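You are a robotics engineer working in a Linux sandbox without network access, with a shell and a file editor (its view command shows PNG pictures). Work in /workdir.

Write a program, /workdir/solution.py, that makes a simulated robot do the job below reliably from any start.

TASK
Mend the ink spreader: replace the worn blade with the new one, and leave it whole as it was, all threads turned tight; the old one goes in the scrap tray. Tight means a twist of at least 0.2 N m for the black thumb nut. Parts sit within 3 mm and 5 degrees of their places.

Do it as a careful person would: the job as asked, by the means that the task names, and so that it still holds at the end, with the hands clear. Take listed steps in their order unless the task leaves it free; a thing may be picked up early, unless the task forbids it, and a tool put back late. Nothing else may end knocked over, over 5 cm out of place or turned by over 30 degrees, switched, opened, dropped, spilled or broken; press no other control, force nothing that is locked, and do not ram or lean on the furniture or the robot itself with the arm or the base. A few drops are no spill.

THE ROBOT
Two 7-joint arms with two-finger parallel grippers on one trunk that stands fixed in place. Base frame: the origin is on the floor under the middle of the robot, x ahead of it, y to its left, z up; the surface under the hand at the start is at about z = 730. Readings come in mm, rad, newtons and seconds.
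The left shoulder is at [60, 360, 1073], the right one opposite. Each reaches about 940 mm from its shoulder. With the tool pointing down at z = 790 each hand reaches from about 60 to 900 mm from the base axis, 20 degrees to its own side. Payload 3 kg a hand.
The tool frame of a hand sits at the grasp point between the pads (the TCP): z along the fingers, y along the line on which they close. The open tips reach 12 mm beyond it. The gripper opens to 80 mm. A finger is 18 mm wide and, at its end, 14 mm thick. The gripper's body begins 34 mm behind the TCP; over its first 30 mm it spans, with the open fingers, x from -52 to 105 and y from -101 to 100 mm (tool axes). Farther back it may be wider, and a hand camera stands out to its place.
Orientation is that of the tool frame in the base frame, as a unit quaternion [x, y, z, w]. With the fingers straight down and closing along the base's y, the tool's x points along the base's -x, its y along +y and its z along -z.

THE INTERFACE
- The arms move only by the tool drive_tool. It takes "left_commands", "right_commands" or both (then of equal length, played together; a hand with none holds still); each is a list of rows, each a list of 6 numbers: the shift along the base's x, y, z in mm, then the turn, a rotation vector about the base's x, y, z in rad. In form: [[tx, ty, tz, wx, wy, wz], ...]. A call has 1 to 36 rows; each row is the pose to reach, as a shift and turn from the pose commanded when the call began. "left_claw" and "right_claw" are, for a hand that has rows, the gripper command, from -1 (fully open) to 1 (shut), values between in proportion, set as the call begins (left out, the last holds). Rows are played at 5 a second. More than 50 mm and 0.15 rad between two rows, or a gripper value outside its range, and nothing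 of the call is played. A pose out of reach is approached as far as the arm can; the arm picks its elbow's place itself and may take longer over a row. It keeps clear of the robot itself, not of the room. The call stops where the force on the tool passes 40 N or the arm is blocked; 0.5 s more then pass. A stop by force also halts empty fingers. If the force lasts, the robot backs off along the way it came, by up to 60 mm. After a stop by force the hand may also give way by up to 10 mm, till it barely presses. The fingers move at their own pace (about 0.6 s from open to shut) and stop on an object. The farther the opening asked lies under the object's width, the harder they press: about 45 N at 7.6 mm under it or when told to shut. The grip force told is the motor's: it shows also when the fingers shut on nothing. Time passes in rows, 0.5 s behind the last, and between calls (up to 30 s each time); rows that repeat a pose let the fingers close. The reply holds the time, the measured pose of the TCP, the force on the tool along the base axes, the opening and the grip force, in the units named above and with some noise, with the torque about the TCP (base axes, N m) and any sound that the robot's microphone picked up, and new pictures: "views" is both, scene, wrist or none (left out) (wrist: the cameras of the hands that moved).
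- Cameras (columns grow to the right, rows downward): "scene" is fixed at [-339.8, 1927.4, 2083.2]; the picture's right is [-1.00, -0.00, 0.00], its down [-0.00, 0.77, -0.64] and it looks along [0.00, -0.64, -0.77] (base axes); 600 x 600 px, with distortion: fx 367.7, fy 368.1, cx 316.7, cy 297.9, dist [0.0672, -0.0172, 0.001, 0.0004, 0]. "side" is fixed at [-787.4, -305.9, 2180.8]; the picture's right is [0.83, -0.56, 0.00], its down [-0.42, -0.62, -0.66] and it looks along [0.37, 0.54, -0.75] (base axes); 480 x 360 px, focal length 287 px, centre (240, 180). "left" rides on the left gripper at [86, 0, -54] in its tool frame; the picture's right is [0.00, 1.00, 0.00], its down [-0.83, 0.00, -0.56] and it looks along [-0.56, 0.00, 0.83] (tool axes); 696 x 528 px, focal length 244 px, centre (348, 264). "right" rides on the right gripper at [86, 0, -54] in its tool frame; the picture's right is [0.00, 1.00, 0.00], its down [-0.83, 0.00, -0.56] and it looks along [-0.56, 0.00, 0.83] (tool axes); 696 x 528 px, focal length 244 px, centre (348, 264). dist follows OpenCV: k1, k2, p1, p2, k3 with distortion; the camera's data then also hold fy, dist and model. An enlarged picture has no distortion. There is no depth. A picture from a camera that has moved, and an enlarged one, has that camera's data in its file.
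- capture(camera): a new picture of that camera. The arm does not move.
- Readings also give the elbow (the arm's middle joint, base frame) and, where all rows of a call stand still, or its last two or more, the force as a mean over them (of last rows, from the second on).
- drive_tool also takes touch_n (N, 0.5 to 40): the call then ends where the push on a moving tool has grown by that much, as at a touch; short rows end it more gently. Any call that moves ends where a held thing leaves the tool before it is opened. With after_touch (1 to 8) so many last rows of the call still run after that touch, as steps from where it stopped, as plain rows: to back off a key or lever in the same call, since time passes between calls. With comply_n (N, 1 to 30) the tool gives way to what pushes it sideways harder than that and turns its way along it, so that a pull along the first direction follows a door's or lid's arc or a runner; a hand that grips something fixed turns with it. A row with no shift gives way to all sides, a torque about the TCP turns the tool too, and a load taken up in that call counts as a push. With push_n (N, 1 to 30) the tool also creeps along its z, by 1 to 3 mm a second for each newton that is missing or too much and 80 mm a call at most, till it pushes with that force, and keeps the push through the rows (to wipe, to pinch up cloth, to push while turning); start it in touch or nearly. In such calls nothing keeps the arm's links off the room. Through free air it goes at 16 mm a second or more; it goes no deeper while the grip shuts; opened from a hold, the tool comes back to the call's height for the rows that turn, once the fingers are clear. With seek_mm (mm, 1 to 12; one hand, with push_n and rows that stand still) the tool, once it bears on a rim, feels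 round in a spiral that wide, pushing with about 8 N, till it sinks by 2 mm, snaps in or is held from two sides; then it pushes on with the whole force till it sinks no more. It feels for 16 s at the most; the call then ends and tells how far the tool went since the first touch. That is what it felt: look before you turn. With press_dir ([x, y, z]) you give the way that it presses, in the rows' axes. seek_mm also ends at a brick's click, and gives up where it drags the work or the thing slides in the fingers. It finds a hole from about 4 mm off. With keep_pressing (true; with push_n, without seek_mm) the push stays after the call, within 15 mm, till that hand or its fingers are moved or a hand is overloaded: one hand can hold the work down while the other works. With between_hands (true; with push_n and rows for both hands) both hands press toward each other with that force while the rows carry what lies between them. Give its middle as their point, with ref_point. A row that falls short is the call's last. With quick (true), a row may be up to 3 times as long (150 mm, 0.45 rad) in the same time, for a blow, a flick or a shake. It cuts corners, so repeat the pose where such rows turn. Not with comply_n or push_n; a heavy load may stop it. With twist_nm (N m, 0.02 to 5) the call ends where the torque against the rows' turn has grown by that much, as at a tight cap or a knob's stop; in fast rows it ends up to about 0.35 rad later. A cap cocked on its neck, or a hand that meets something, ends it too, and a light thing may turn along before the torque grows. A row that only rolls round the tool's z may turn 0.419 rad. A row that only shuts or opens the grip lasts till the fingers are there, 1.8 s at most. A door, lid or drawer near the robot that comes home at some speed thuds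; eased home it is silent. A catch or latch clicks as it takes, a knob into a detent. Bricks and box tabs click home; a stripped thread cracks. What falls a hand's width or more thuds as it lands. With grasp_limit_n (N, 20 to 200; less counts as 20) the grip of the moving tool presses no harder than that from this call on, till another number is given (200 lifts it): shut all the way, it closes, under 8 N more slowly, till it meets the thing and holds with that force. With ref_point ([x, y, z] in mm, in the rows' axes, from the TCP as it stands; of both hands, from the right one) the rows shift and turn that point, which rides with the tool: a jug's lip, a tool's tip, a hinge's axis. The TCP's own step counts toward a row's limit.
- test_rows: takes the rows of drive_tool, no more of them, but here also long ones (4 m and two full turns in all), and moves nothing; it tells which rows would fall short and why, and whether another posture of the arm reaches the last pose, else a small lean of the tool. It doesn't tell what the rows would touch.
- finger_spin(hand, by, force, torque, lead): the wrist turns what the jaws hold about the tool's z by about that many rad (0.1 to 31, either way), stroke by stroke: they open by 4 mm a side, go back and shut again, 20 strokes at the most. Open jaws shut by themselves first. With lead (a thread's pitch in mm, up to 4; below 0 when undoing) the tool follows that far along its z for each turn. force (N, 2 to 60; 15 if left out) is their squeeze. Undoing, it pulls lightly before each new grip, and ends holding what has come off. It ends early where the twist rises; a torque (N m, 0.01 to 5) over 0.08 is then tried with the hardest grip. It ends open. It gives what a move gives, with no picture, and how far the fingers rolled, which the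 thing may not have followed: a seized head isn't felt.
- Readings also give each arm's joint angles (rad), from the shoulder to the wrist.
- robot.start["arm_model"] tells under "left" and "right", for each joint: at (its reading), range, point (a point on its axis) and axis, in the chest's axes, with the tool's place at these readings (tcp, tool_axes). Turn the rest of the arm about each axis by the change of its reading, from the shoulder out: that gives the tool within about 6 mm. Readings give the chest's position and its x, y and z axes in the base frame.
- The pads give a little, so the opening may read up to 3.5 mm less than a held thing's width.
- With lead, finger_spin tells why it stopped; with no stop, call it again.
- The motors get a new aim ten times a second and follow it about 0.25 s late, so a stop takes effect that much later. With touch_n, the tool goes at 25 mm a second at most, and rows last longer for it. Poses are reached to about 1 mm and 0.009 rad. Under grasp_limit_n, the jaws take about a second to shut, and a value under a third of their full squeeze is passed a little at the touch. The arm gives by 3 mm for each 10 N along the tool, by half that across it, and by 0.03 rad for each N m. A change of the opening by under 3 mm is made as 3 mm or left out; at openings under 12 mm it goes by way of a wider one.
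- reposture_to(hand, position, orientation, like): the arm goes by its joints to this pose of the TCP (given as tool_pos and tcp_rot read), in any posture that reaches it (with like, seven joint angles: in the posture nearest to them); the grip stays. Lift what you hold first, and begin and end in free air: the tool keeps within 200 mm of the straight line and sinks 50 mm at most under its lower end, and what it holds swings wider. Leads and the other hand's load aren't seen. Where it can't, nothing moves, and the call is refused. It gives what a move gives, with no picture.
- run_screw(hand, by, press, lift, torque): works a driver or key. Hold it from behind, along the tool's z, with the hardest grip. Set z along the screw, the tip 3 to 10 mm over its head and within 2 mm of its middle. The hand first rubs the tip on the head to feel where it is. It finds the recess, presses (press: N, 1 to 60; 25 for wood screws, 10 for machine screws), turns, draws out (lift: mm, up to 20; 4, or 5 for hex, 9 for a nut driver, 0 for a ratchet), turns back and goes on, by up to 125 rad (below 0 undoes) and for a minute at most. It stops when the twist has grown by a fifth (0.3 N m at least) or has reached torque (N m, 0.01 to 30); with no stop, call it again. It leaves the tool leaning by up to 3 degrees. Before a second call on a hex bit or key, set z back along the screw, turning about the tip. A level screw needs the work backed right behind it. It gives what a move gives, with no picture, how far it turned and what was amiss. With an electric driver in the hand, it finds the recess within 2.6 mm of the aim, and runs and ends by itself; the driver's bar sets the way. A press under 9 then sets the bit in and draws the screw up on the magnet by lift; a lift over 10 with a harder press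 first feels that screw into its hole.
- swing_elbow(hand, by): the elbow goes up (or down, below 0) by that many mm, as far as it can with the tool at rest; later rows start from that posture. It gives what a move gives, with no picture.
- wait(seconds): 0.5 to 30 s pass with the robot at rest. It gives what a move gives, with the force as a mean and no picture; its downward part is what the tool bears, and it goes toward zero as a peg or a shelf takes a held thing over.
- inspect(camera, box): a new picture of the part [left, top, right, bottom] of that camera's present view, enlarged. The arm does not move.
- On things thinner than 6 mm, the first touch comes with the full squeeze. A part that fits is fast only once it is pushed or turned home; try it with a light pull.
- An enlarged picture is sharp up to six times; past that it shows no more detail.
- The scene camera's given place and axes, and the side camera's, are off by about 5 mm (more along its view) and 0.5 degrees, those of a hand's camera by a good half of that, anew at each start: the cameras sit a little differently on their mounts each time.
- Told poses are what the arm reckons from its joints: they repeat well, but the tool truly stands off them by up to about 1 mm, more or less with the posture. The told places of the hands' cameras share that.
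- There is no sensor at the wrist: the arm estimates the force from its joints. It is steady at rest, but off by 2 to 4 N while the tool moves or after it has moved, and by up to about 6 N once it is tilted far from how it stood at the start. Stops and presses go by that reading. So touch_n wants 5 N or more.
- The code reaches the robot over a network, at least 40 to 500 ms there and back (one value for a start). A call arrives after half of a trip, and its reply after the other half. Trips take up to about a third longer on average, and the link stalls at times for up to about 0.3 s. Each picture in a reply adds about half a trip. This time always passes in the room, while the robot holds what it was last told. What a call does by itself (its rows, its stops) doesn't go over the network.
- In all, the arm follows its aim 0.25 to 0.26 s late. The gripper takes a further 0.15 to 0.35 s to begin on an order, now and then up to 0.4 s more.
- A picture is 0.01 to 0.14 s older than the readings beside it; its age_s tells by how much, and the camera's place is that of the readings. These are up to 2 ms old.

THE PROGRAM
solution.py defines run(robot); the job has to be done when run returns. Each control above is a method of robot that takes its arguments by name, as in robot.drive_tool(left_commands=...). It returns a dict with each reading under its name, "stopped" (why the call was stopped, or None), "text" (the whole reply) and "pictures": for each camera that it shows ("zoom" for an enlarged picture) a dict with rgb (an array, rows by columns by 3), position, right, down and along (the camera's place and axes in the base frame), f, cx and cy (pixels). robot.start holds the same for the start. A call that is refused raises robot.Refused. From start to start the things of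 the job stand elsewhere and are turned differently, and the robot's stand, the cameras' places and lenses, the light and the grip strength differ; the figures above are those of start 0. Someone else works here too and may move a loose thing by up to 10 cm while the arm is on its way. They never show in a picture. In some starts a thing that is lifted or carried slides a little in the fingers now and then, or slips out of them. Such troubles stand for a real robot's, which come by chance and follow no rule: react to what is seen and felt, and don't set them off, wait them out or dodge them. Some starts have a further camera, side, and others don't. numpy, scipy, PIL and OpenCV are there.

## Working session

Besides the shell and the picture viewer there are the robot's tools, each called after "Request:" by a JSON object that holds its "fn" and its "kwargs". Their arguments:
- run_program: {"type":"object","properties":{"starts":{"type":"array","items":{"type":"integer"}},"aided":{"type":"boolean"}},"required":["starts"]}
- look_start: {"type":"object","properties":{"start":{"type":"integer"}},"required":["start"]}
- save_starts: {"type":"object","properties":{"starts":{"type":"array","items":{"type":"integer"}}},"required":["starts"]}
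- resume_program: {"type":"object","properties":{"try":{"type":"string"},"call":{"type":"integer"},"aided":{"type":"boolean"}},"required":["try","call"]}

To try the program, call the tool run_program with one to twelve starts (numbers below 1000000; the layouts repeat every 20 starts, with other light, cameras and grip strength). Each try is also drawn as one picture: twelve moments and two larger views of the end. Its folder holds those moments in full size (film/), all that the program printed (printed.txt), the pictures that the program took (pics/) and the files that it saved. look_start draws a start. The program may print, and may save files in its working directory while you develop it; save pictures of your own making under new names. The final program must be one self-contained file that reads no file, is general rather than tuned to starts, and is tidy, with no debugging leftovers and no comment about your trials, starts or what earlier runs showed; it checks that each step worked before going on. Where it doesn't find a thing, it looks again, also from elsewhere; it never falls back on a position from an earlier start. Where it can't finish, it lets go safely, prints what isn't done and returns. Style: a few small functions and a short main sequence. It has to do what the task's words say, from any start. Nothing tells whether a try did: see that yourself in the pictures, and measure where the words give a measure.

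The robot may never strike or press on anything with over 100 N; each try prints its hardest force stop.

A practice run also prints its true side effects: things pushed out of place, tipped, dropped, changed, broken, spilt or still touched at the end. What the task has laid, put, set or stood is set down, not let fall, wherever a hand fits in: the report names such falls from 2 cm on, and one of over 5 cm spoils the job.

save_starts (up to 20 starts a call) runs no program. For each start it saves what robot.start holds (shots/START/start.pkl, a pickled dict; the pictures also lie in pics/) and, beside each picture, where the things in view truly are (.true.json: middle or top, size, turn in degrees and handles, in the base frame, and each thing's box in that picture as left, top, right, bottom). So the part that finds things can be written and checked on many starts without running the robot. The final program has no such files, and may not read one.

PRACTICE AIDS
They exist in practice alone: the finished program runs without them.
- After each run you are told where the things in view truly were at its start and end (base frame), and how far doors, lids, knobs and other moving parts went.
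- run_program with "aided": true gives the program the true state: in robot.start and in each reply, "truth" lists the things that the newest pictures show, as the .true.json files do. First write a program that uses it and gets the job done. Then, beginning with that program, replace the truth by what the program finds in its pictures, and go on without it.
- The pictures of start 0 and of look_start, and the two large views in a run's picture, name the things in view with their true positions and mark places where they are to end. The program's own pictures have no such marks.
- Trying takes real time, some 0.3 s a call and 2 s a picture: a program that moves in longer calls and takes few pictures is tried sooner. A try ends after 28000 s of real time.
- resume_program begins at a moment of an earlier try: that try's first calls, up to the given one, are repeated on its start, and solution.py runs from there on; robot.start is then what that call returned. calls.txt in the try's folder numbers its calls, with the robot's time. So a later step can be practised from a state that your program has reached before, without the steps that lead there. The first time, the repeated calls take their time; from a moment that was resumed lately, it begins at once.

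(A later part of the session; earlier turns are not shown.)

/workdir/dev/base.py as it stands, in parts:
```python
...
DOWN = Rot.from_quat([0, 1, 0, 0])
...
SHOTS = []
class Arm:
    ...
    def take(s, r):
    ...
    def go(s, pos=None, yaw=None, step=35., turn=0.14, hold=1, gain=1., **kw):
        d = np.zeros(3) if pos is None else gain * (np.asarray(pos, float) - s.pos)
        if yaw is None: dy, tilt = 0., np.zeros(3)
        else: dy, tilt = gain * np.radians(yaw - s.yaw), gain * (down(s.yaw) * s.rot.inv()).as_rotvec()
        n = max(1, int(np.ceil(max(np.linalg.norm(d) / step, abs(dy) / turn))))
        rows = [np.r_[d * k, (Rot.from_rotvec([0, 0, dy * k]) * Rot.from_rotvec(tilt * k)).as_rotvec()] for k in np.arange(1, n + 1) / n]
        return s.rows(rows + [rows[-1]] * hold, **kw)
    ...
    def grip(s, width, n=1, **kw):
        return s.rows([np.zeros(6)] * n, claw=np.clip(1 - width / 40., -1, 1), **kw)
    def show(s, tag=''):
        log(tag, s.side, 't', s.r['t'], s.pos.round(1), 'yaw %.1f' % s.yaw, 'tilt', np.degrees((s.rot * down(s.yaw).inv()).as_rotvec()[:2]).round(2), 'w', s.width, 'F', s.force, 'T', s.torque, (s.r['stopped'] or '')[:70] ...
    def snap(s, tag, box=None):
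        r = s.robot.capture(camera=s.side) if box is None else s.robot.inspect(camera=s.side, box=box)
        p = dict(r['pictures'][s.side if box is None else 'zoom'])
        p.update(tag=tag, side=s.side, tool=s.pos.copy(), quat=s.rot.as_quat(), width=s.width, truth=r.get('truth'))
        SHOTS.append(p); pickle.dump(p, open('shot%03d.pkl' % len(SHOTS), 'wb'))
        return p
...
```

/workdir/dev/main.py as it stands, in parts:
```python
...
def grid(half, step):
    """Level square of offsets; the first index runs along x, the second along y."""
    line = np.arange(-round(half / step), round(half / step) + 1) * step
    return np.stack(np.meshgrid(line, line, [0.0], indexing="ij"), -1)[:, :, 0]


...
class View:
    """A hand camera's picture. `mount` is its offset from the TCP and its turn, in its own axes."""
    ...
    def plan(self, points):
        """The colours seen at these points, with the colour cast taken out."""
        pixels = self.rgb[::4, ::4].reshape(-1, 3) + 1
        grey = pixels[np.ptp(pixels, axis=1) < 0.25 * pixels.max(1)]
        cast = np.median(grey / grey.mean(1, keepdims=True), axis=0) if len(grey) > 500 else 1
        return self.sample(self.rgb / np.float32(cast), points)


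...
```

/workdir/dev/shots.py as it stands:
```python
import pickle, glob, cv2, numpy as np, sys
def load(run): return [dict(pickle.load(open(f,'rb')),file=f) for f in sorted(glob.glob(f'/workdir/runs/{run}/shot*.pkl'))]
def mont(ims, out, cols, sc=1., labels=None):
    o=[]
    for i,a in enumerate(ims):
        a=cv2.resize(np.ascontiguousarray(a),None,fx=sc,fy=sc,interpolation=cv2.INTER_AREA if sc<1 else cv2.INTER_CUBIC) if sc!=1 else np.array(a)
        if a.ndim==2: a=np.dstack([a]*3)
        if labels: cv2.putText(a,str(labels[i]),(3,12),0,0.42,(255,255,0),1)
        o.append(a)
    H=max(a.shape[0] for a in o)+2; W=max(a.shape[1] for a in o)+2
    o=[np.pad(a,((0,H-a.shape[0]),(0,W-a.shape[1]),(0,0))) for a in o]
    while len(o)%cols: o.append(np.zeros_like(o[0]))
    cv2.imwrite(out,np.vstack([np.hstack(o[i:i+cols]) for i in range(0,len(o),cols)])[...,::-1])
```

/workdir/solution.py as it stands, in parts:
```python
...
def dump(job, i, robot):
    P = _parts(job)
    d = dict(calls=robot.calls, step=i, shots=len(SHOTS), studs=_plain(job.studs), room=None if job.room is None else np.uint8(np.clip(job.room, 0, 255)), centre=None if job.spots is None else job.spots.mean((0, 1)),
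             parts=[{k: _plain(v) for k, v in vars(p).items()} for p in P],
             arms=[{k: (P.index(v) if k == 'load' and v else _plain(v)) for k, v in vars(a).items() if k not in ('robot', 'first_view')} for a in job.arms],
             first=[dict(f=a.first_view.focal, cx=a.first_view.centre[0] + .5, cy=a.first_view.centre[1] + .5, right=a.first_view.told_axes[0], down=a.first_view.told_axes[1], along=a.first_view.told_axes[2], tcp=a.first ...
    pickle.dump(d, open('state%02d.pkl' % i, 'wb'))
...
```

Request:
{"fn": "run_program", "kwargs": {"starts": [7,12]}}

```text
start 7: the program ran to its end; ended at 617 s after 324 calls; force stops 0; side effects: blade bar is still touched; picture: runs/007_start7/film.png
truly, at the start (base frame, mm): new blade middle [585.0, -196.0, 734.0], turned -6.0 degrees; long clamp bar middle [681.0, 40.0, 768.0], turned -90.0 degrees; black thumb nut middle [681.0, 105.0, 780.0], turned -90.0 degrees; black thumb nut middle [681.0, 40.0, 780.0], turned -90.0 degrees; black thumb nut middle [681.0, -25.0, 780.0], turned -90.0 degrees; worn blade middle [668.0, 40.0, 758.0], turned -90.0 degrees; blade scrap top [742.0, 346.0, 734.0], turned -75.0 degrees; red lock middle [545.0, 540.0, 740.0], turned -75.0 degrees; drop block middle [650.0, 490.0, 742.0], turned -100.0 degrees; scrap tray middle [742.0, 346.0, 742.0], turned -75.0 degrees; squeegee handle middle [715.0, 40.0, 760.0], turned -90.0 degrees
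truly, at the end (base frame, mm): new blade middle [668.0, 42.0, 758.0], turned -90.0 degrees; long clamp bar middle [475.0, -17.0, 735.0], turned -90.0 degrees; black thumb nut middle [589.0, 97.0, 737.0], turned -3.0 degrees; black thumb nut middle [564.0, 43.0, 737.0], turned -21.0 degrees; black thumb nut middle [587.0, -16.0, 737.0], turned -94.0 degrees; worn blade middle [742.0, 347.0, 738.0], turned 16.0 degrees; blade scrap top [743.0, 347.0, 734.0], turned -75.0 degrees; squeegee handle middle [715.0, 41.0, 760.0], turned -90.0 degrees; red thumb nut middle [580.0, -535.0, 737.0], turned -90.0 degrees; scrap tray middle [743.0, 347.0, 742.0], turned -75.0 degrees; red thumb nut middle [645.0, -535.0, 737.0], turned -90.0 degrees; corner guide middle [595.0, -610.0, 738.0], turned 4.0 degrees; corner guide middle [677.0, -610.0, 738.0], turned -85.0 degrees
fitting the clamp bar something is in the way of the clamp bar

start 12: the program ran to its end; ended at 461 s after 231 calls; force stops 0; side effects: blade bar is still touched; picture: runs/007_start12/film.png
truly, at the start (base frame, mm): new blade middle [442.0, -76.0, 734.0], turned 93.0 degrees; long clamp bar middle [581.0, 40.0, 768.0], turned -90.0 degrees; black thumb nut middle [581.0, 105.0, 780.0], turned -90.0 degrees; black thumb nut middle [581.0, 40.0, 780.0], turned -90.0 degrees; black thumb nut middle [581.0, -25.0, 780.0], turned -90.0 degrees; worn blade middle [568.0, 40.0, 758.0], turned -90.0 degrees; blade scrap top [531.0, 244.0, 734.0], turned -70.0 degrees; scrap tray middle [531.0, 244.0, 742.0], turned -70.0 degrees; squeegee handle middle [615.0, 40.0, 760.0], turned -90.0 degrees; drop block middle [550.0, 490.0, 742.0], turned -100.0 degrees; letter t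 block middle [655.0, 495.0, 742.0], turned 80.0 degrees; red lock middle [445.0, 540.0, 740.0], turned -75.0 degrees; squeegee leaflet middle [853.0, 85.0, 863.0], turned -86.0 degrees
truly, at the end (base frame, mm): new blade middle [442.0, -76.0, 734.0], turned 93.0 degrees; long clamp bar middle [580.0, 42.0, 798.0], turned -90.0 degrees; black thumb nut middle [424.0, 317.0, 737.0], turned -4.0 degrees; black thumb nut middle [497.0, -242.0, 737.0], turned -22.0 degrees; black thumb nut middle [458.0, 92.0, 737.0], turned -94.0 degrees; worn blade middle [568.0, 41.0, 758.0], turned -90.0 degrees; blade scrap top [531.0, 244.0, 734.0], turned -70.0 degrees; squeegee handle middle [615.0, 41.0, 760.0], turned -90.0 degrees; scrap tray middle [531.0, 244.0, 742.0], turned -70.0 degrees; squeegee leaflet middle [853.0, 85.0, 863.0], turned -86.0 degrees; red thumb nut middle [480.0, -535.0, 737.0], turned -90.0 degrees; red thumb nut middle [545.0, -535.0, 737.0], turned -90.0 degrees; corner guide middle [495.0, -610.0, 738.0], turned 4.0 degrees; corner guide middle [577.0, -610.0, 738.0], turned -85.0 degrees; short clamp bar middle [680.0, -535.0, 735.0], turned 1.0 degrees; corner guide middle [659.0, -610.0, 738.0], turned -176.0 degrees
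taking the clamp bar off there is no room for the clamp bar
```

```bash
cd /workdir; cut -c1-250 runs/007_start7/log.txt | grep -v 'stroke r\|stroke l' ; grep stroke runs/007_start7/log.txt | head -10 | cut -c1-200
```

```text
===== 0 finding the spreader calls 0
   row Row(middle=array([676. ,  43.5, 788.2]), along=array([0., 1., 0.])) 0.2
     orange 0.75
   row Row(middle=array([679.5,  43. , 788.2]), along=array([0.01, 1.  , 0.  ])) 0.15
     orange 0.65
    oblong 2 new blade [ 581.  -185.5  739. ] 173.0 0.86
    oblong 2 new blade [ 581.  -194.5  739. ] 174.0 0.96
    oblong 2 scrap tray [728.  343.5 755. ] 15.5 0.87
    oblong 2 scrap tray [730.  321.5 755. ] 15.0 0.72
survey Row(middle=array([676. ,  43.5, 730. ]), along=array([0., 1., 0.])) Row(middle=array([ 581. , -194.5,  739. ]), along=array([-0.99,  0.1 ,  0.  ])) Row(middle=array([728. , 343.5, 755. ]), along=array([0.96, 0.27, 0.  ]))
===== 1 finding the studs calls 4
    ring [ 0.6 -0.9  0. ] 0.87
    ring [ 0.72 -2.67  0.  ] 0.87
    ring [ 0.78 -4.23  0.  ] 0.87
    ring [ 0.26 -1.83  0.  ] 0.88
    ring [ 0.23 -1.64  0.  ] 0.87
    ring [ 0.06 -1.92  0.  ] 0.83
    ring [ 0.56 -0.14  0.  ] 0.84
    ring [0.53 0.06 0.  ] 0.9
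    ring [0.47 0.2  0.  ] 0.87
    ring [0. 0. 0.] 0.86
    ring [-0.11  0.06  0.  ] 0.89
    ring [-0.17  0.17  0.  ] 0.89
   STOP l t 34.0 [680.8 105.3 800.5] yaw -0.1 w 0.0 F [-0.1  0.3  2.3] Tz -0.07 q [0.3 0.1 1.7 0.5] stopped in row 9 (left hand): the force on the tool changed by as much as was asked; the commanded pose now lies on the row's line 
calibrated left 730.3 [-1.18  2.89 -1.24] [ 0.1  -0.05  0.05] Row(middle=array([680.88,  39.84, 788.5 ]), along=array([-0.,  1.,  0.])) 0.18 12
===== 2 finding the studs calls 18
    ring [-1.41  0.33  0.  ] 0.88
    ring [-1.02  1.2   0.  ] 0.88
    ring [-0.6   2.58  0.  ] 0.87
    ring [2.17 3.8  0.  ] 0.83
    ring [2.33 2.47 0.  ] 0.9
    ring [2.42 2.27 0.  ] 0.88
    ring [-0.47  0.2   0.  ] 0.87
    ring [-0.14  0.47  0.  ] 0.89
    ring [0.92 0.82 0.  ] 0.8
    ring [-0.64 -0.56  0.  ] 0.9
    ring [-0.53 -0.33  0.  ] 0.89
    ring [-0.17 -0.94  0.  ] 0.85
   STOP r t 68.7 [681.  -25.6 800.3] yaw 0.5 w 0.0 F [ 0.  -0.4  2.2] Tz 0.16 q [0.4 0.1 1.5 0.6] stopped in row 8 (right hand): the force on the tool changed by as much as was asked; the commanded pose now lies on the row's lin 
calibrated right 730.1 [-0.96  0.49  3.27] [0.57 0.28 0.16] Row(middle=array([681.61,  39.54, 788.3 ]), along=array([0., 1., 0.])) 0.34 12
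===== 3 taking a nut off calls 33
    sight 11 ring_outline [681.47 -25.46 788.3 ] [ 0.33 -0.3 ] 0.58
   measure thumb nut [ 0.33 -0.3   0.  ] [0. 0. 0.] 0.0
    settle 0 [ 0.1  -0.04  0.  ] [-0.03 -0.11 -0.09]
  spin r t 150.1 [681.2 -25.7 791.6] yaw 125.4 w 41.9 F [0.2 0.3 0.1] Tz 0.08 q [ 0.1  0.5  1.5 -1.4]  ['fingers rolled: -2.793', 'strokes: 2']
  spin r t 164.7 [681.3 -25.6 792.1] yaw 125.1 w 41.3 F [-0.8 -0.7  0.8] Tz 0.03 q [ 0.1  0.5  1.5 -1.4]  ['fingers rolled: -2.793', 'strokes: 2']
  spin r t 176.9 [680.1 -24.6 797.7] yaw 125.2 w 26.9 F [-0.2 -0.3  0.8] Tz -0.27 q [ 0.1  0.5  1.5 -1.4] it has come off its thread and is still held ['fingers rolled: -2.793', 'strokes: 2']
   STOP r t 188.4 [588.7 -16.6 744.7] yaw 0.2 w 26.6 F [-0.8 -0.5  1.4] Tz -0.03 q [0.5 0.1 1.8 0.6] stopped in row 10 (right hand): the force on the tool changed by as much as was asked; the commanded pose now lies on the row's li 
  parked r t 188.4 [588.7 -16.6 744.7] yaw 0.2 w 26.6 F [-0.8 -0.5  1.4] Tz -0.03 q [0.5 0.1 1.8 0.6] stopped in row 10 (right hand): the force on the tool changed by as much as was asked; the commanded pose now lies on the row's li 
===== 4 taking a nut off calls 88
    sight 12 ring_outline [680.81 104.84 788.5 ] [-0.53  0.84] 0.7
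   measure thumb nut [-0.53  0.84  0.  ] [0. 0. 0.] 0.0
    settle 7 [-0.28 -0.28  0.5 ] [-0.2  -0.11 -0.03]
  spin l t 287.9 [680.8 105.8 791.8] yaw 35.3 w 41.9 F [ 0.  -0.9 -0.6] Tz -0.11 q [ 0.7 -0.3  1.7  0.8]  ['fingers rolled: -2.793', 'strokes: 2']
  spin l t 302.3 [680.7 105.9 793.2] yaw 35.6 w 41.3 F [-0.8 -0.2 -0.7] Tz -0.06 q [ 0.7 -0.3  1.7  0.8]  ['fingers rolled: -2.793', 'strokes: 2']
  spin l t 314.5 [680.3 105.1 798.4] yaw 35.6 w 27.2 F [-0.8  0.2 -1.2] Tz -0.26 q [ 0.6 -0.3  1.7  0.8] it has come off its thread and is still held ['fingers rolled: -2.793', 'strokes: 2']
   STOP l t 323.4 [588.4  97.  745. ] yaw -0.1 w 26.6 F [-0.1 -0.1  2. ] Tz 0.1 q [ 0.6 -0.1  2.   0.3] stopped in row 10 (left hand): the force on the tool changed by as much as was asked; the commanded pose now lies on the row's lin 
  parked l t 323.4 [588.4  97.  745. ] yaw -0.1 w 26.6 F [-0.1 -0.1  2. ] Tz 0.1 q [ 0.6 -0.1  2.   0.3] stopped in row 10 (left hand): the force on the tool changed by as much as was asked; the commanded pose now lies on the row's lin 
===== 5 taking a nut off calls 153
    sight 13 ring_outline [680.88  39.84 788.5 ] [-0.56  0.79] 0.65
   measure thumb nut [-0.56  0.79  0.  ] [0. 0. 0.] 0.0
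    settle 7 [-0.22 -0.13  0.2 ] [-0.21  0.15  0.38]
  spin l t 417.3 [680.5  40.5 791.7] yaw 35.5 w 41.9 F [-0.6 -0.2 -1.3] Tz 0.09 q [ 0.7 -0.2  1.6  0.9]  ['fingers rolled: -2.793', 'strokes: 2']
  spin l t 432.0 [680.2  40.2 793. ] yaw 35.4 w 41.3 F [-0.2 -1.1  0.7] Tz -0.01 q [ 0.7 -0.2  1.6  1. ]  ['fingers rolled: -2.793', 'strokes: 2']
  spin l t 444.2 [679.7  40.4 798. ] yaw 35.6 w 27.2 F [-1.1  0.4 -1.6] Tz -0.02 q [ 0.6 -0.2  1.6  1. ] it has come off its thread and is still held ['fingers rolled: -2.793', 'strokes: 2']
   STOP l t 452.7 [562.9  42.9 744.4] yaw 0.3 w 26.2 F [-1.2  0.1  0.5] Tz 0.08 q [ 0.6 -0.1  2.   0.5] stopped in row 11 (left hand): the force on the tool changed by as much as was asked; the commanded pose now lies on the row's lin 
  parked l t 452.7 [562.9  42.9 744.4] yaw 0.3 w 26.2 F [-1.2  0.1  0.5] Tz 0.08 q [ 0.6 -0.1  2.   0.5] stopped in row 11 (left hand): the force on the tool changed by as much as was asked; the commanded pose now lies on the row's lin 
===== 6 taking the clamp bar off calls 216
    settle 3 [ 0.12 -0.14 -0.4 ] [-0.08  0.24  0.23]
  at grip l t 467.5 [681.2  39.9 777.6] yaw -90.2 w 36.5 F [-0.6  1.6  1.9] Tz 0.04 q [ 0.3  0.2  1.6 -1. ]  
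  lifted l t 471.1 [681.3  40.5 807.9] yaw -90.2 w 21.8 F [-0.8  0.  -3. ] Tz -0.12 q [ 0.3  0.2  1.6 -1. ]  
   STOP l t 478.6 [508.6  57.  744.7] yaw -90.2 w 21.8 F [ 0.4 -1.   0.4] Tz -0.12 q [ 0.4  0.2  2.2 -0.7] stopped in row 10 (left hand): the force on the tool changed by as much as was asked; the commanded pose now lies on the row's lin 
  parked l t 478.6 [508.6  57.  744.7] yaw -90.2 w 21.8 F [ 0.4 -1.   0.4] Tz -0.12 q [ 0.4  0.2  2.2 -0.7] stopped in row 10 (left hand): the force on the tool changed by as much as was asked; the commanded pose now lies on the row's lin 
===== 7 putting the worn blade in the scrap tray calls 231
    oblong 14 scrap tray [742.  347.5 755.3] 15.5 0.94
    settle 7 [-0.08 -0.02 -0.1 ] [ 0.16  0.   -0.1 ]
  at grip l t 503.9 [668.2  39.7 768.6] yaw -89.8 w 64.0 F [ 0.  -0.8  1.9] Tz -0.19 q [ 0.3  0.2  1.6 -0.9]  
  lifted l t 508.1 [668.2  40.  798.7] yaw -89.8 w 49.9 F [-0.3 -0.2 -1.2] Tz -0.15 q [ 0.3  0.3  1.6 -0.9]  
   STOP l t 519.2 [743.2 346.8 748.8] yaw 15.7 w 49.9 F [-1.3  1.1  2. ] Tz -0.01 q [ 0.1 -0.1  1.6  0.2] stopped in row 13 (left hand): the force on the tool changed by as much as was asked; the commanded pose now lies on the row's lin 
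  in tray l t 519.2 [743.2 346.8 748.8] yaw 15.7 w 49.9 F [-1.3  1.1  2. ] Tz -0.01 q [ 0.1 -0.1  1.6  0.2] stopped in row 13 (left hand): the force on the tool changed by as much as was asked; the commanded pose now lies on the row's lin 
    oblong 16 worn blade [743.  347.5 743.3] 16.0 0.81
===== 8 fitting the new blade calls 257
    sight 17 stud_outline [681.47 -25.46 779.1 ] [-0.84  1.27] 0.39
    sight 18 stud_outline [681.61  39.54 779.1 ] [-0.9   1.17] 0.37
    sight 19 stud_outline [681.75 104.54 779.1 ] [-0.8  0.9] 0.34
   studs [-0.85  1.19 -0.03] [ 0.02 -0.   -0.02] 0.13
    oblong 20 new blade [ 585.64 -197.43  739.1 ] 174.0 0.96
    sight 21 hole_outline [ 587.  -184.5  739.1] [0.07 0.63] 0.85
    sight 22 hole_outline [ 584.28 -210.36  739.1 ] [ 0.34 -0.54] 0.05
    sight 23 hole_outline [ 651.64 -191.29  739.1 ] [-0.53  0.35] 0.57
    sight 24 hole_outline [ 587.  -184.5  739.1] [-0.61  0.99] 0.62
    sight 25 hole_outline [ 522.36 -177.71  739.1 ] [-1.28  1.2 ] 0.78
   measure new blade [-0.61  0.81  0.05] [0.04 0.35 0.07] 0.27
    settle 5 [-0.06  0.21 -0.2 ] [ 0.24  0.1  -0.12]
  at grip r t 559.3 [ 584.3 -196.5  744.7] yaw 173.8 w 63.7 F [ 0.8 -0.4  1.3] Tz -0.1 q [ 0.1  0.2  2.2 -2.5]  
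    sight 26 hole_outline [ 651.   -190.84  739.1 ] [0.   0.03] 0.5
    sight 27 hole_outline [ 586.39 -183.69  739.1 ] [-0.17  0.06] 0.56
    sight 28 hole_outline [ 521.79 -176.55  739.1 ] [-1.33  0.07] 0.71
   measure new blade [-0.12 -0.02  0.06] [-0.01 -0.1   0.08] 0.3
  lifted r t 564.6 [ 585.  -196.9  774.5] yaw 173.3 w 49.9 F [ 0.4 -0.7 -1.6] Tz -0.24 q [ 0.1  0.2  2.2 -2.6]  
    sight 29 hole_outline [681.44 -25.13 803.69] [-0.08 -0.13] 0.44
    sight 30 hole_outline [681.26  39.87 803.74] [-0.43  0.4 ] 0.53
    sight 31 hole_outline [681.09 104.87 803.78] [-0.1   0.93] 0.81
   measure new blade [-0.32 -0.32  0.53] [ 0.01  0.   -0.07] 0.18
    settle 2 [ 0.08 -0.14  3.57] [0.02 0.   0.19]
   STOP r t 577.1 [668.2  41.4 768.7] yaw 89.4 w 49.9 F [ 1.3 -0.7  2.5] Tz 0.06 q [ 0.6 -0.   1.4 -1. ] stopped in row 13 (right hand): the force on the tool changed by as much as was asked; the commanded pose now lies on the row's li 
  seated r t 577.1 [668.2  41.4 768.7] yaw 89.4 w 49.9 F [ 1.3 -0.7  2.5] Tz 0.06 q [ 0.6 -0.   1.4 -1. ] stopped in row 13 (right hand): the force on the tool changed by as much as was asked; the commanded pose now lies on the row's li 
   seat error [ 0.18 -0.28  0.57]
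    sight 32 hole_outline [680.6  -24.27 763.1 ] [2.4  2.13] 0.67
    sight 33 hole_outline [680.76  40.73 763.1 ] [0.2  0.54] 0.37
    sight 34 hole_outline [680.92 105.73 763.1 ] [1.03 0.85] 0.42
   measure new blade [ 1.24  1.47 -0.11] [-0.66 -0.   -0.08] 0.81
===== 9 fitting the clamp bar calls 300
    sight 35 stud_outline [680.96 -25.16 779.3 ] [-0.53  0.87] 0.46
    sight 36 stud_outline [680.88  39.84 779.3 ] [-0.6   0.63] 0.43
    sight 37 stud_outline [680.81 104.84 779.3 ] [-0.57  0.67] 0.46
   studs [-0.57  0.68 -0.01] [-0.02 -0.    0.02] 0.09
   bar 38 Row(middle=array([508.25,  58.04, 740.3 ]), along=array([ 0., -1.,  0.])) 1.1
    sight 39 hole_outline [508.25  -6.96 740.3 ] [-0.03  0.06] 0.84
    sight 40 hole_outline [508.25  58.04 740.3 ] [-0.26 -0.06] 0.6
    sight 41 hole_outline [508.25 123.04 740.3 ] [-0.41 -0.09] 0.53
   measure clamp bar [-0.23 -0.06 -0.01] [-0.19 -0.    0.01] 0.05
    settle 7 [-0.22  0.02 -0.2 ] [ 0.   -0.32  0.01]
   STOP l t 616.7 [508.7  57.8 752.1] yaw -89.8 w 36.5 F [1.9 0.2 0.3] Tz -0.04 q [ 0.5  0.1  2.2 -0.9] stopped in row 11 (left hand): the force on the tool changed by as much as was asked; the commanded pose now lies on the row's lin 
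  at grip l t 616.7 [508.7  57.8 752.1] yaw -89.8 w 36.5 F [1.9 0.2 0.3] Tz -0.04 q [ 0.5  0.1  2.2 -0.9] stopped in row 11 (left hand): the force on the tool changed by as much as was asked; the commanded pose now lies on the row's lin 
TROUBLE something is in the way of the clamp bar
  stroke r t 80.5 [681.5 -25.2 789.3] yaw 125.5 w 26.6 F [-3.9 -2.8  4.1] Tz 0.11 q [ 0.1  0.5  1.5 -1.4]  
  stroke r t 87.5 [681.5 -25.4 789.2] yaw 125.6 w 25.9 F [0.9 0.7 0.2] Tz 0.0 q [ 0.1  0.5  1.5 -1.4]  
  stroke r t 94.6 [681.1 -25.4 789.3] yaw 125.7 w 26.2 F [0.9 0.2 2.3] Tz -0.02 q [ 0.1  0.5  1.5 -1.4]  
  stroke r t 101.1 [681.1 -25.2 789.4] yaw 125.5 w 26.6 F [-0.2 -0.4  2. ] Tz 0.06 q [ 0.1  0.5  1.5 -1.4]  
  stroke r t 108.2 [681.6 -25.8 789. ] yaw 125.3 w 26.2 F [-2.5 -2.6  0.8] Tz 0.0 q [ 0.1  0.5  1.5 -1.4]  
  stroke r t 114.9 [681.1 -25.6 789.1] yaw 125.4 w 26.6 F [-0.8 -0.9  0.7] Tz 0.12 q [ 0.1  0.5  1.5 -1.4]  
  stroke r t 121.3 [681.7 -25.9 789.4] yaw 125.6 w 26.6 F [-0.3 -1.7  2. ] Tz 0.01 q [ 0.1  0.5  1.5 -1.4]  
  stroke r t 127.8 [681.4 -25.6 789.1] yaw 125.5 w 26.2 F [-2.  -1.7 -0.3] Tz -0.13 q [ 0.1  0.5  1.5 -1.4]  
  stroke r t 134.5 [681.8 -25.8 789.2] yaw 125.5 w 26.6 F [-0.9 -0.7  2.5] Tz 0.07 q [ 0.1  0.5  1.5 -1.4]  
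  spin r t 150.1 [681.2 -25.7 791.6] yaw 125.4 w 41.9 F [0.2 0.3 0.1] Tz 0.08 q [ 0.1  0.5  1.5 -1.4]  ['fingers rolled: -2.793', 'strokes: 2']
```

```bash
cd /workdir; cat > dev/room.py <<'EOF'
import sys,os; sys.path.insert(0,'/workdir/dev'); os.chdir('/tmp')
from shots import *; from main import *
def view(s): return View(s, s['tool'], s['mount'])
if __name__=='__main__':
    ims=[]
    for r in sys.argv[1:]:
        S=load(r); d=pickle.load(open(f'/workdir/runs/{r}/state01.pkl','rb')); P=d['centre']+grid(400,2)
        for s in S[:2]: ims.append(np.uint8(np.clip(view(s).plan(P),0,255))[::-1,::-1])
        ims.append(np.uint8(np.clip(d['room']*4.,0,255))[::-1,::-1])
    mont(ims,'/tmp/m.png',3,1.2)
EOF
python3 dev/room.py 007_start7 007_start12
```

```text
(no output)
```

View /tmp/m.png

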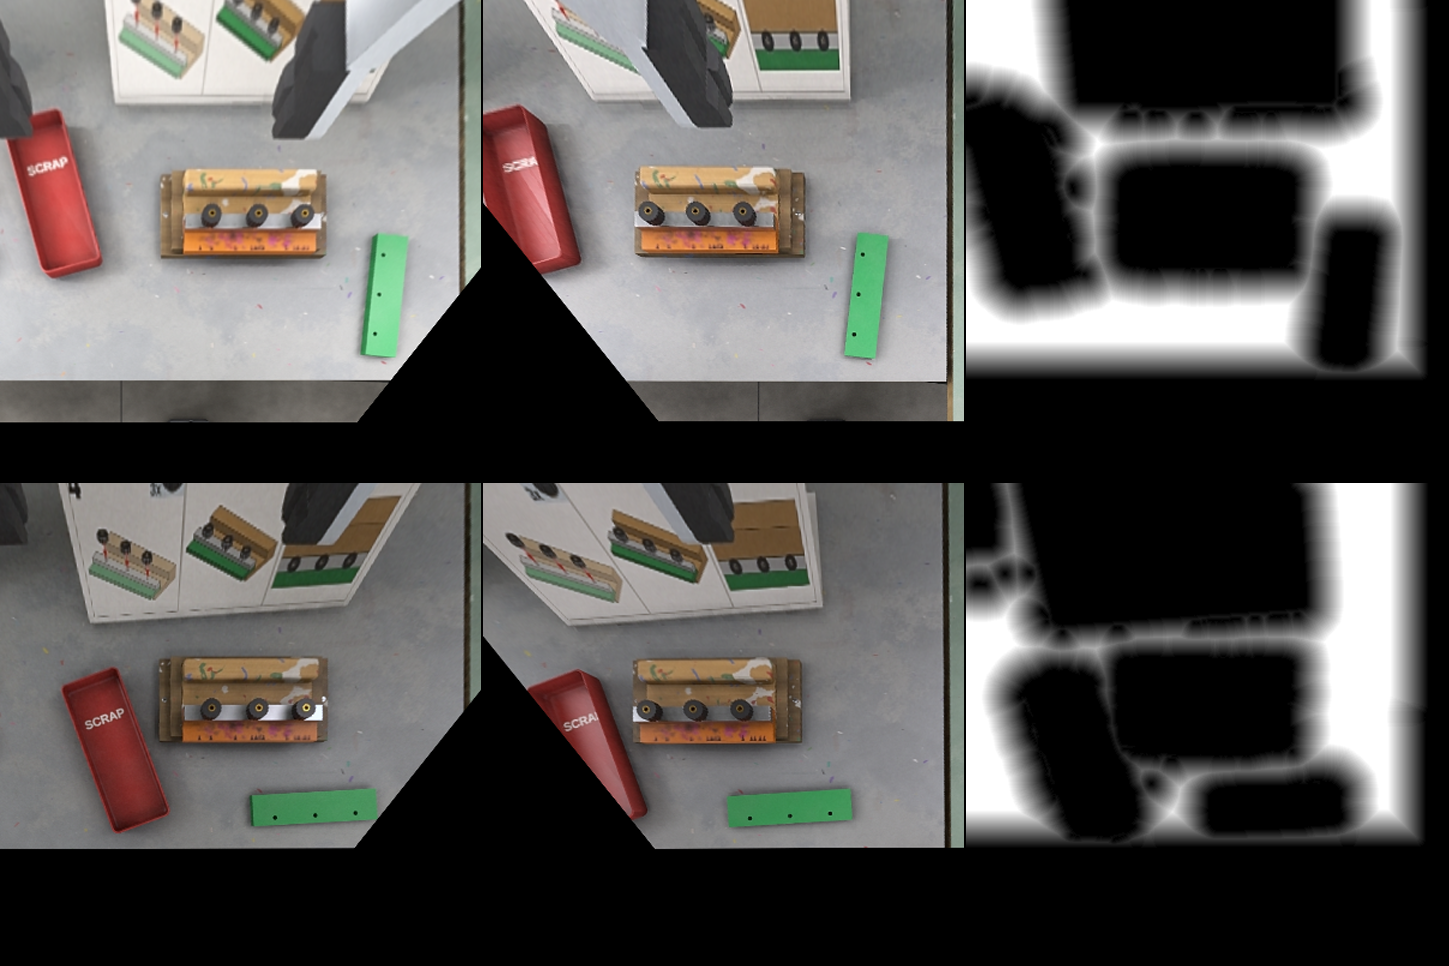

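```bash
cd /workdir; cp solution.py /tmp/keep.py; cat dev/base.py > solution.py; cat >> solution.py <<'EOF'

def run(robot):
    L = Arm(robot, 'left'); R = Arm(robot, 'right')
    L.go([450, 150, 1000], 0); R.go([450, -200, 1060], 0)
    # right camera looks level along +y at the left hand
    tilt = Rot.from_euler('z', 90, degrees=True) * Rot.from_euler('y', -56, degrees=True) * DOWN
    r = robot.reposture_to(hand='right', position=[450, -230, 1080], orientation=list(tilt.as_quat())); R.take(r); R.show()
    for w in (42, 80):
        L.grip(w)
        for yaw in (0, -90):
            L.go([450, 150, 1010], yaw); R.take(robot.wait(seconds=0.5))
            p = robot.inspect(camera='right', box=[228, 150, 468, 332])['pictures']['zoom']
            p.update(tag='side', tool=L.pos.copy(), yaw=L.yaw, width=w); SHOTS.append(p); pickle.dump(p, open('shot%03d.pkl' % len(SHOTS), 'wb'))
    R.snap('all')
EOF
```

```text
(no output)
```

Request:
{"fn": "run_program", "kwargs": {"starts": [7]}}

```text
start 7: the program ran to its end; ended at 26 s after 18 calls; force stops 0; side effects: none; picture: runs/008_start7/film.png
truly, at the start (base frame, mm): new blade middle [585.0, -196.0, 734.0], turned -6.0 degrees; long clamp bar middle [681.0, 40.0, 768.0], turned -90.0 degrees; black thumb nut middle [681.0, 105.0, 780.0], turned -90.0 degrees; black thumb nut middle [681.0, 40.0, 780.0], turned -90.0 degrees; black thumb nut middle [681.0, -25.0, 780.0], turned -90.0 degrees; worn blade middle [668.0, 40.0, 758.0], turned -90.0 degrees; blade scrap top [742.0, 346.0, 734.0], turned -75.0 degrees; red lock middle [545.0, 540.0, 740.0], turned -75.0 degrees; drop block middle [650.0, 490.0, 742.0], turned -100.0 degrees; scrap tray middle [742.0, 346.0, 742.0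], turned -75.0 degrees; squeegee handle middle [715.0, 40.0, 760.0], turned -90.0 degrees
truly, at the end (base frame, mm): new blade middle [585.0, -196.0, 734.0], turned -6.0 degrees; long clamp bar middle [681.0, 40.0, 768.0], turned -90.0 degrees; black thumb nut middle [681.0, 105.0, 780.0], turned -90.0 degrees; black thumb nut middle [681.0, 40.0, 780.0], turned -90.0 degrees; black thumb nut middle [681.0, -25.0, 780.0], turned -90.0 degrees; worn blade middle [668.0, 40.0, 758.0], turned -90.0 degrees; blade scrap top [742.0, 346.0, 734.0], turned -75.0 degrees; squeegee handle middle [715.0, 40.0, 760.0], turned -90.0 degrees; scrap tray middle [742.0, 346.0, 742.0], turned -75.0 degrees
```

```bash
cd /workdir; python3 - <<'EOF'
import sys; sys.path.insert(0,'dev')
from shots import *
S=load('008_start7'); ims=[]
for s in S[:4]:
    im=cv2.resize(np.ascontiguousarray(s['rgb']),(696,528)); k=696/s['rgb'].shape[1]
    A=np.array([s['right'],s['down'],s['along']])
    def pr(p):
        q=A@(np.array(p)-s['position']); return tuple(int(round(v)) for v in k*(s['f']*q[:2]/q[2]+[s['cx'],s['cy']]))
    T=s['tool']
    for z in (0,34,44,54,64):
        cv2.line(im,pr(T+[-120,0,z]),pr(T+[120,0,z]),(255,0,0),1); cv2.putText(im,str(z),pr(T+[122,0,z]),0,0.35,(255,0,0))
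    for x in (-100,-50,0,50,100): cv2.line(im,pr(T+[x,0,-15]),pr(T+[x,0,5]),(0,255,0),1)
    ims.append(im)
mont(ims,'/tmp/m.png',2,1.1,[f"{s['yaw']:.0f} {s['width']}" for s in S[:4]])
EOF
```

```text
(no output)
```

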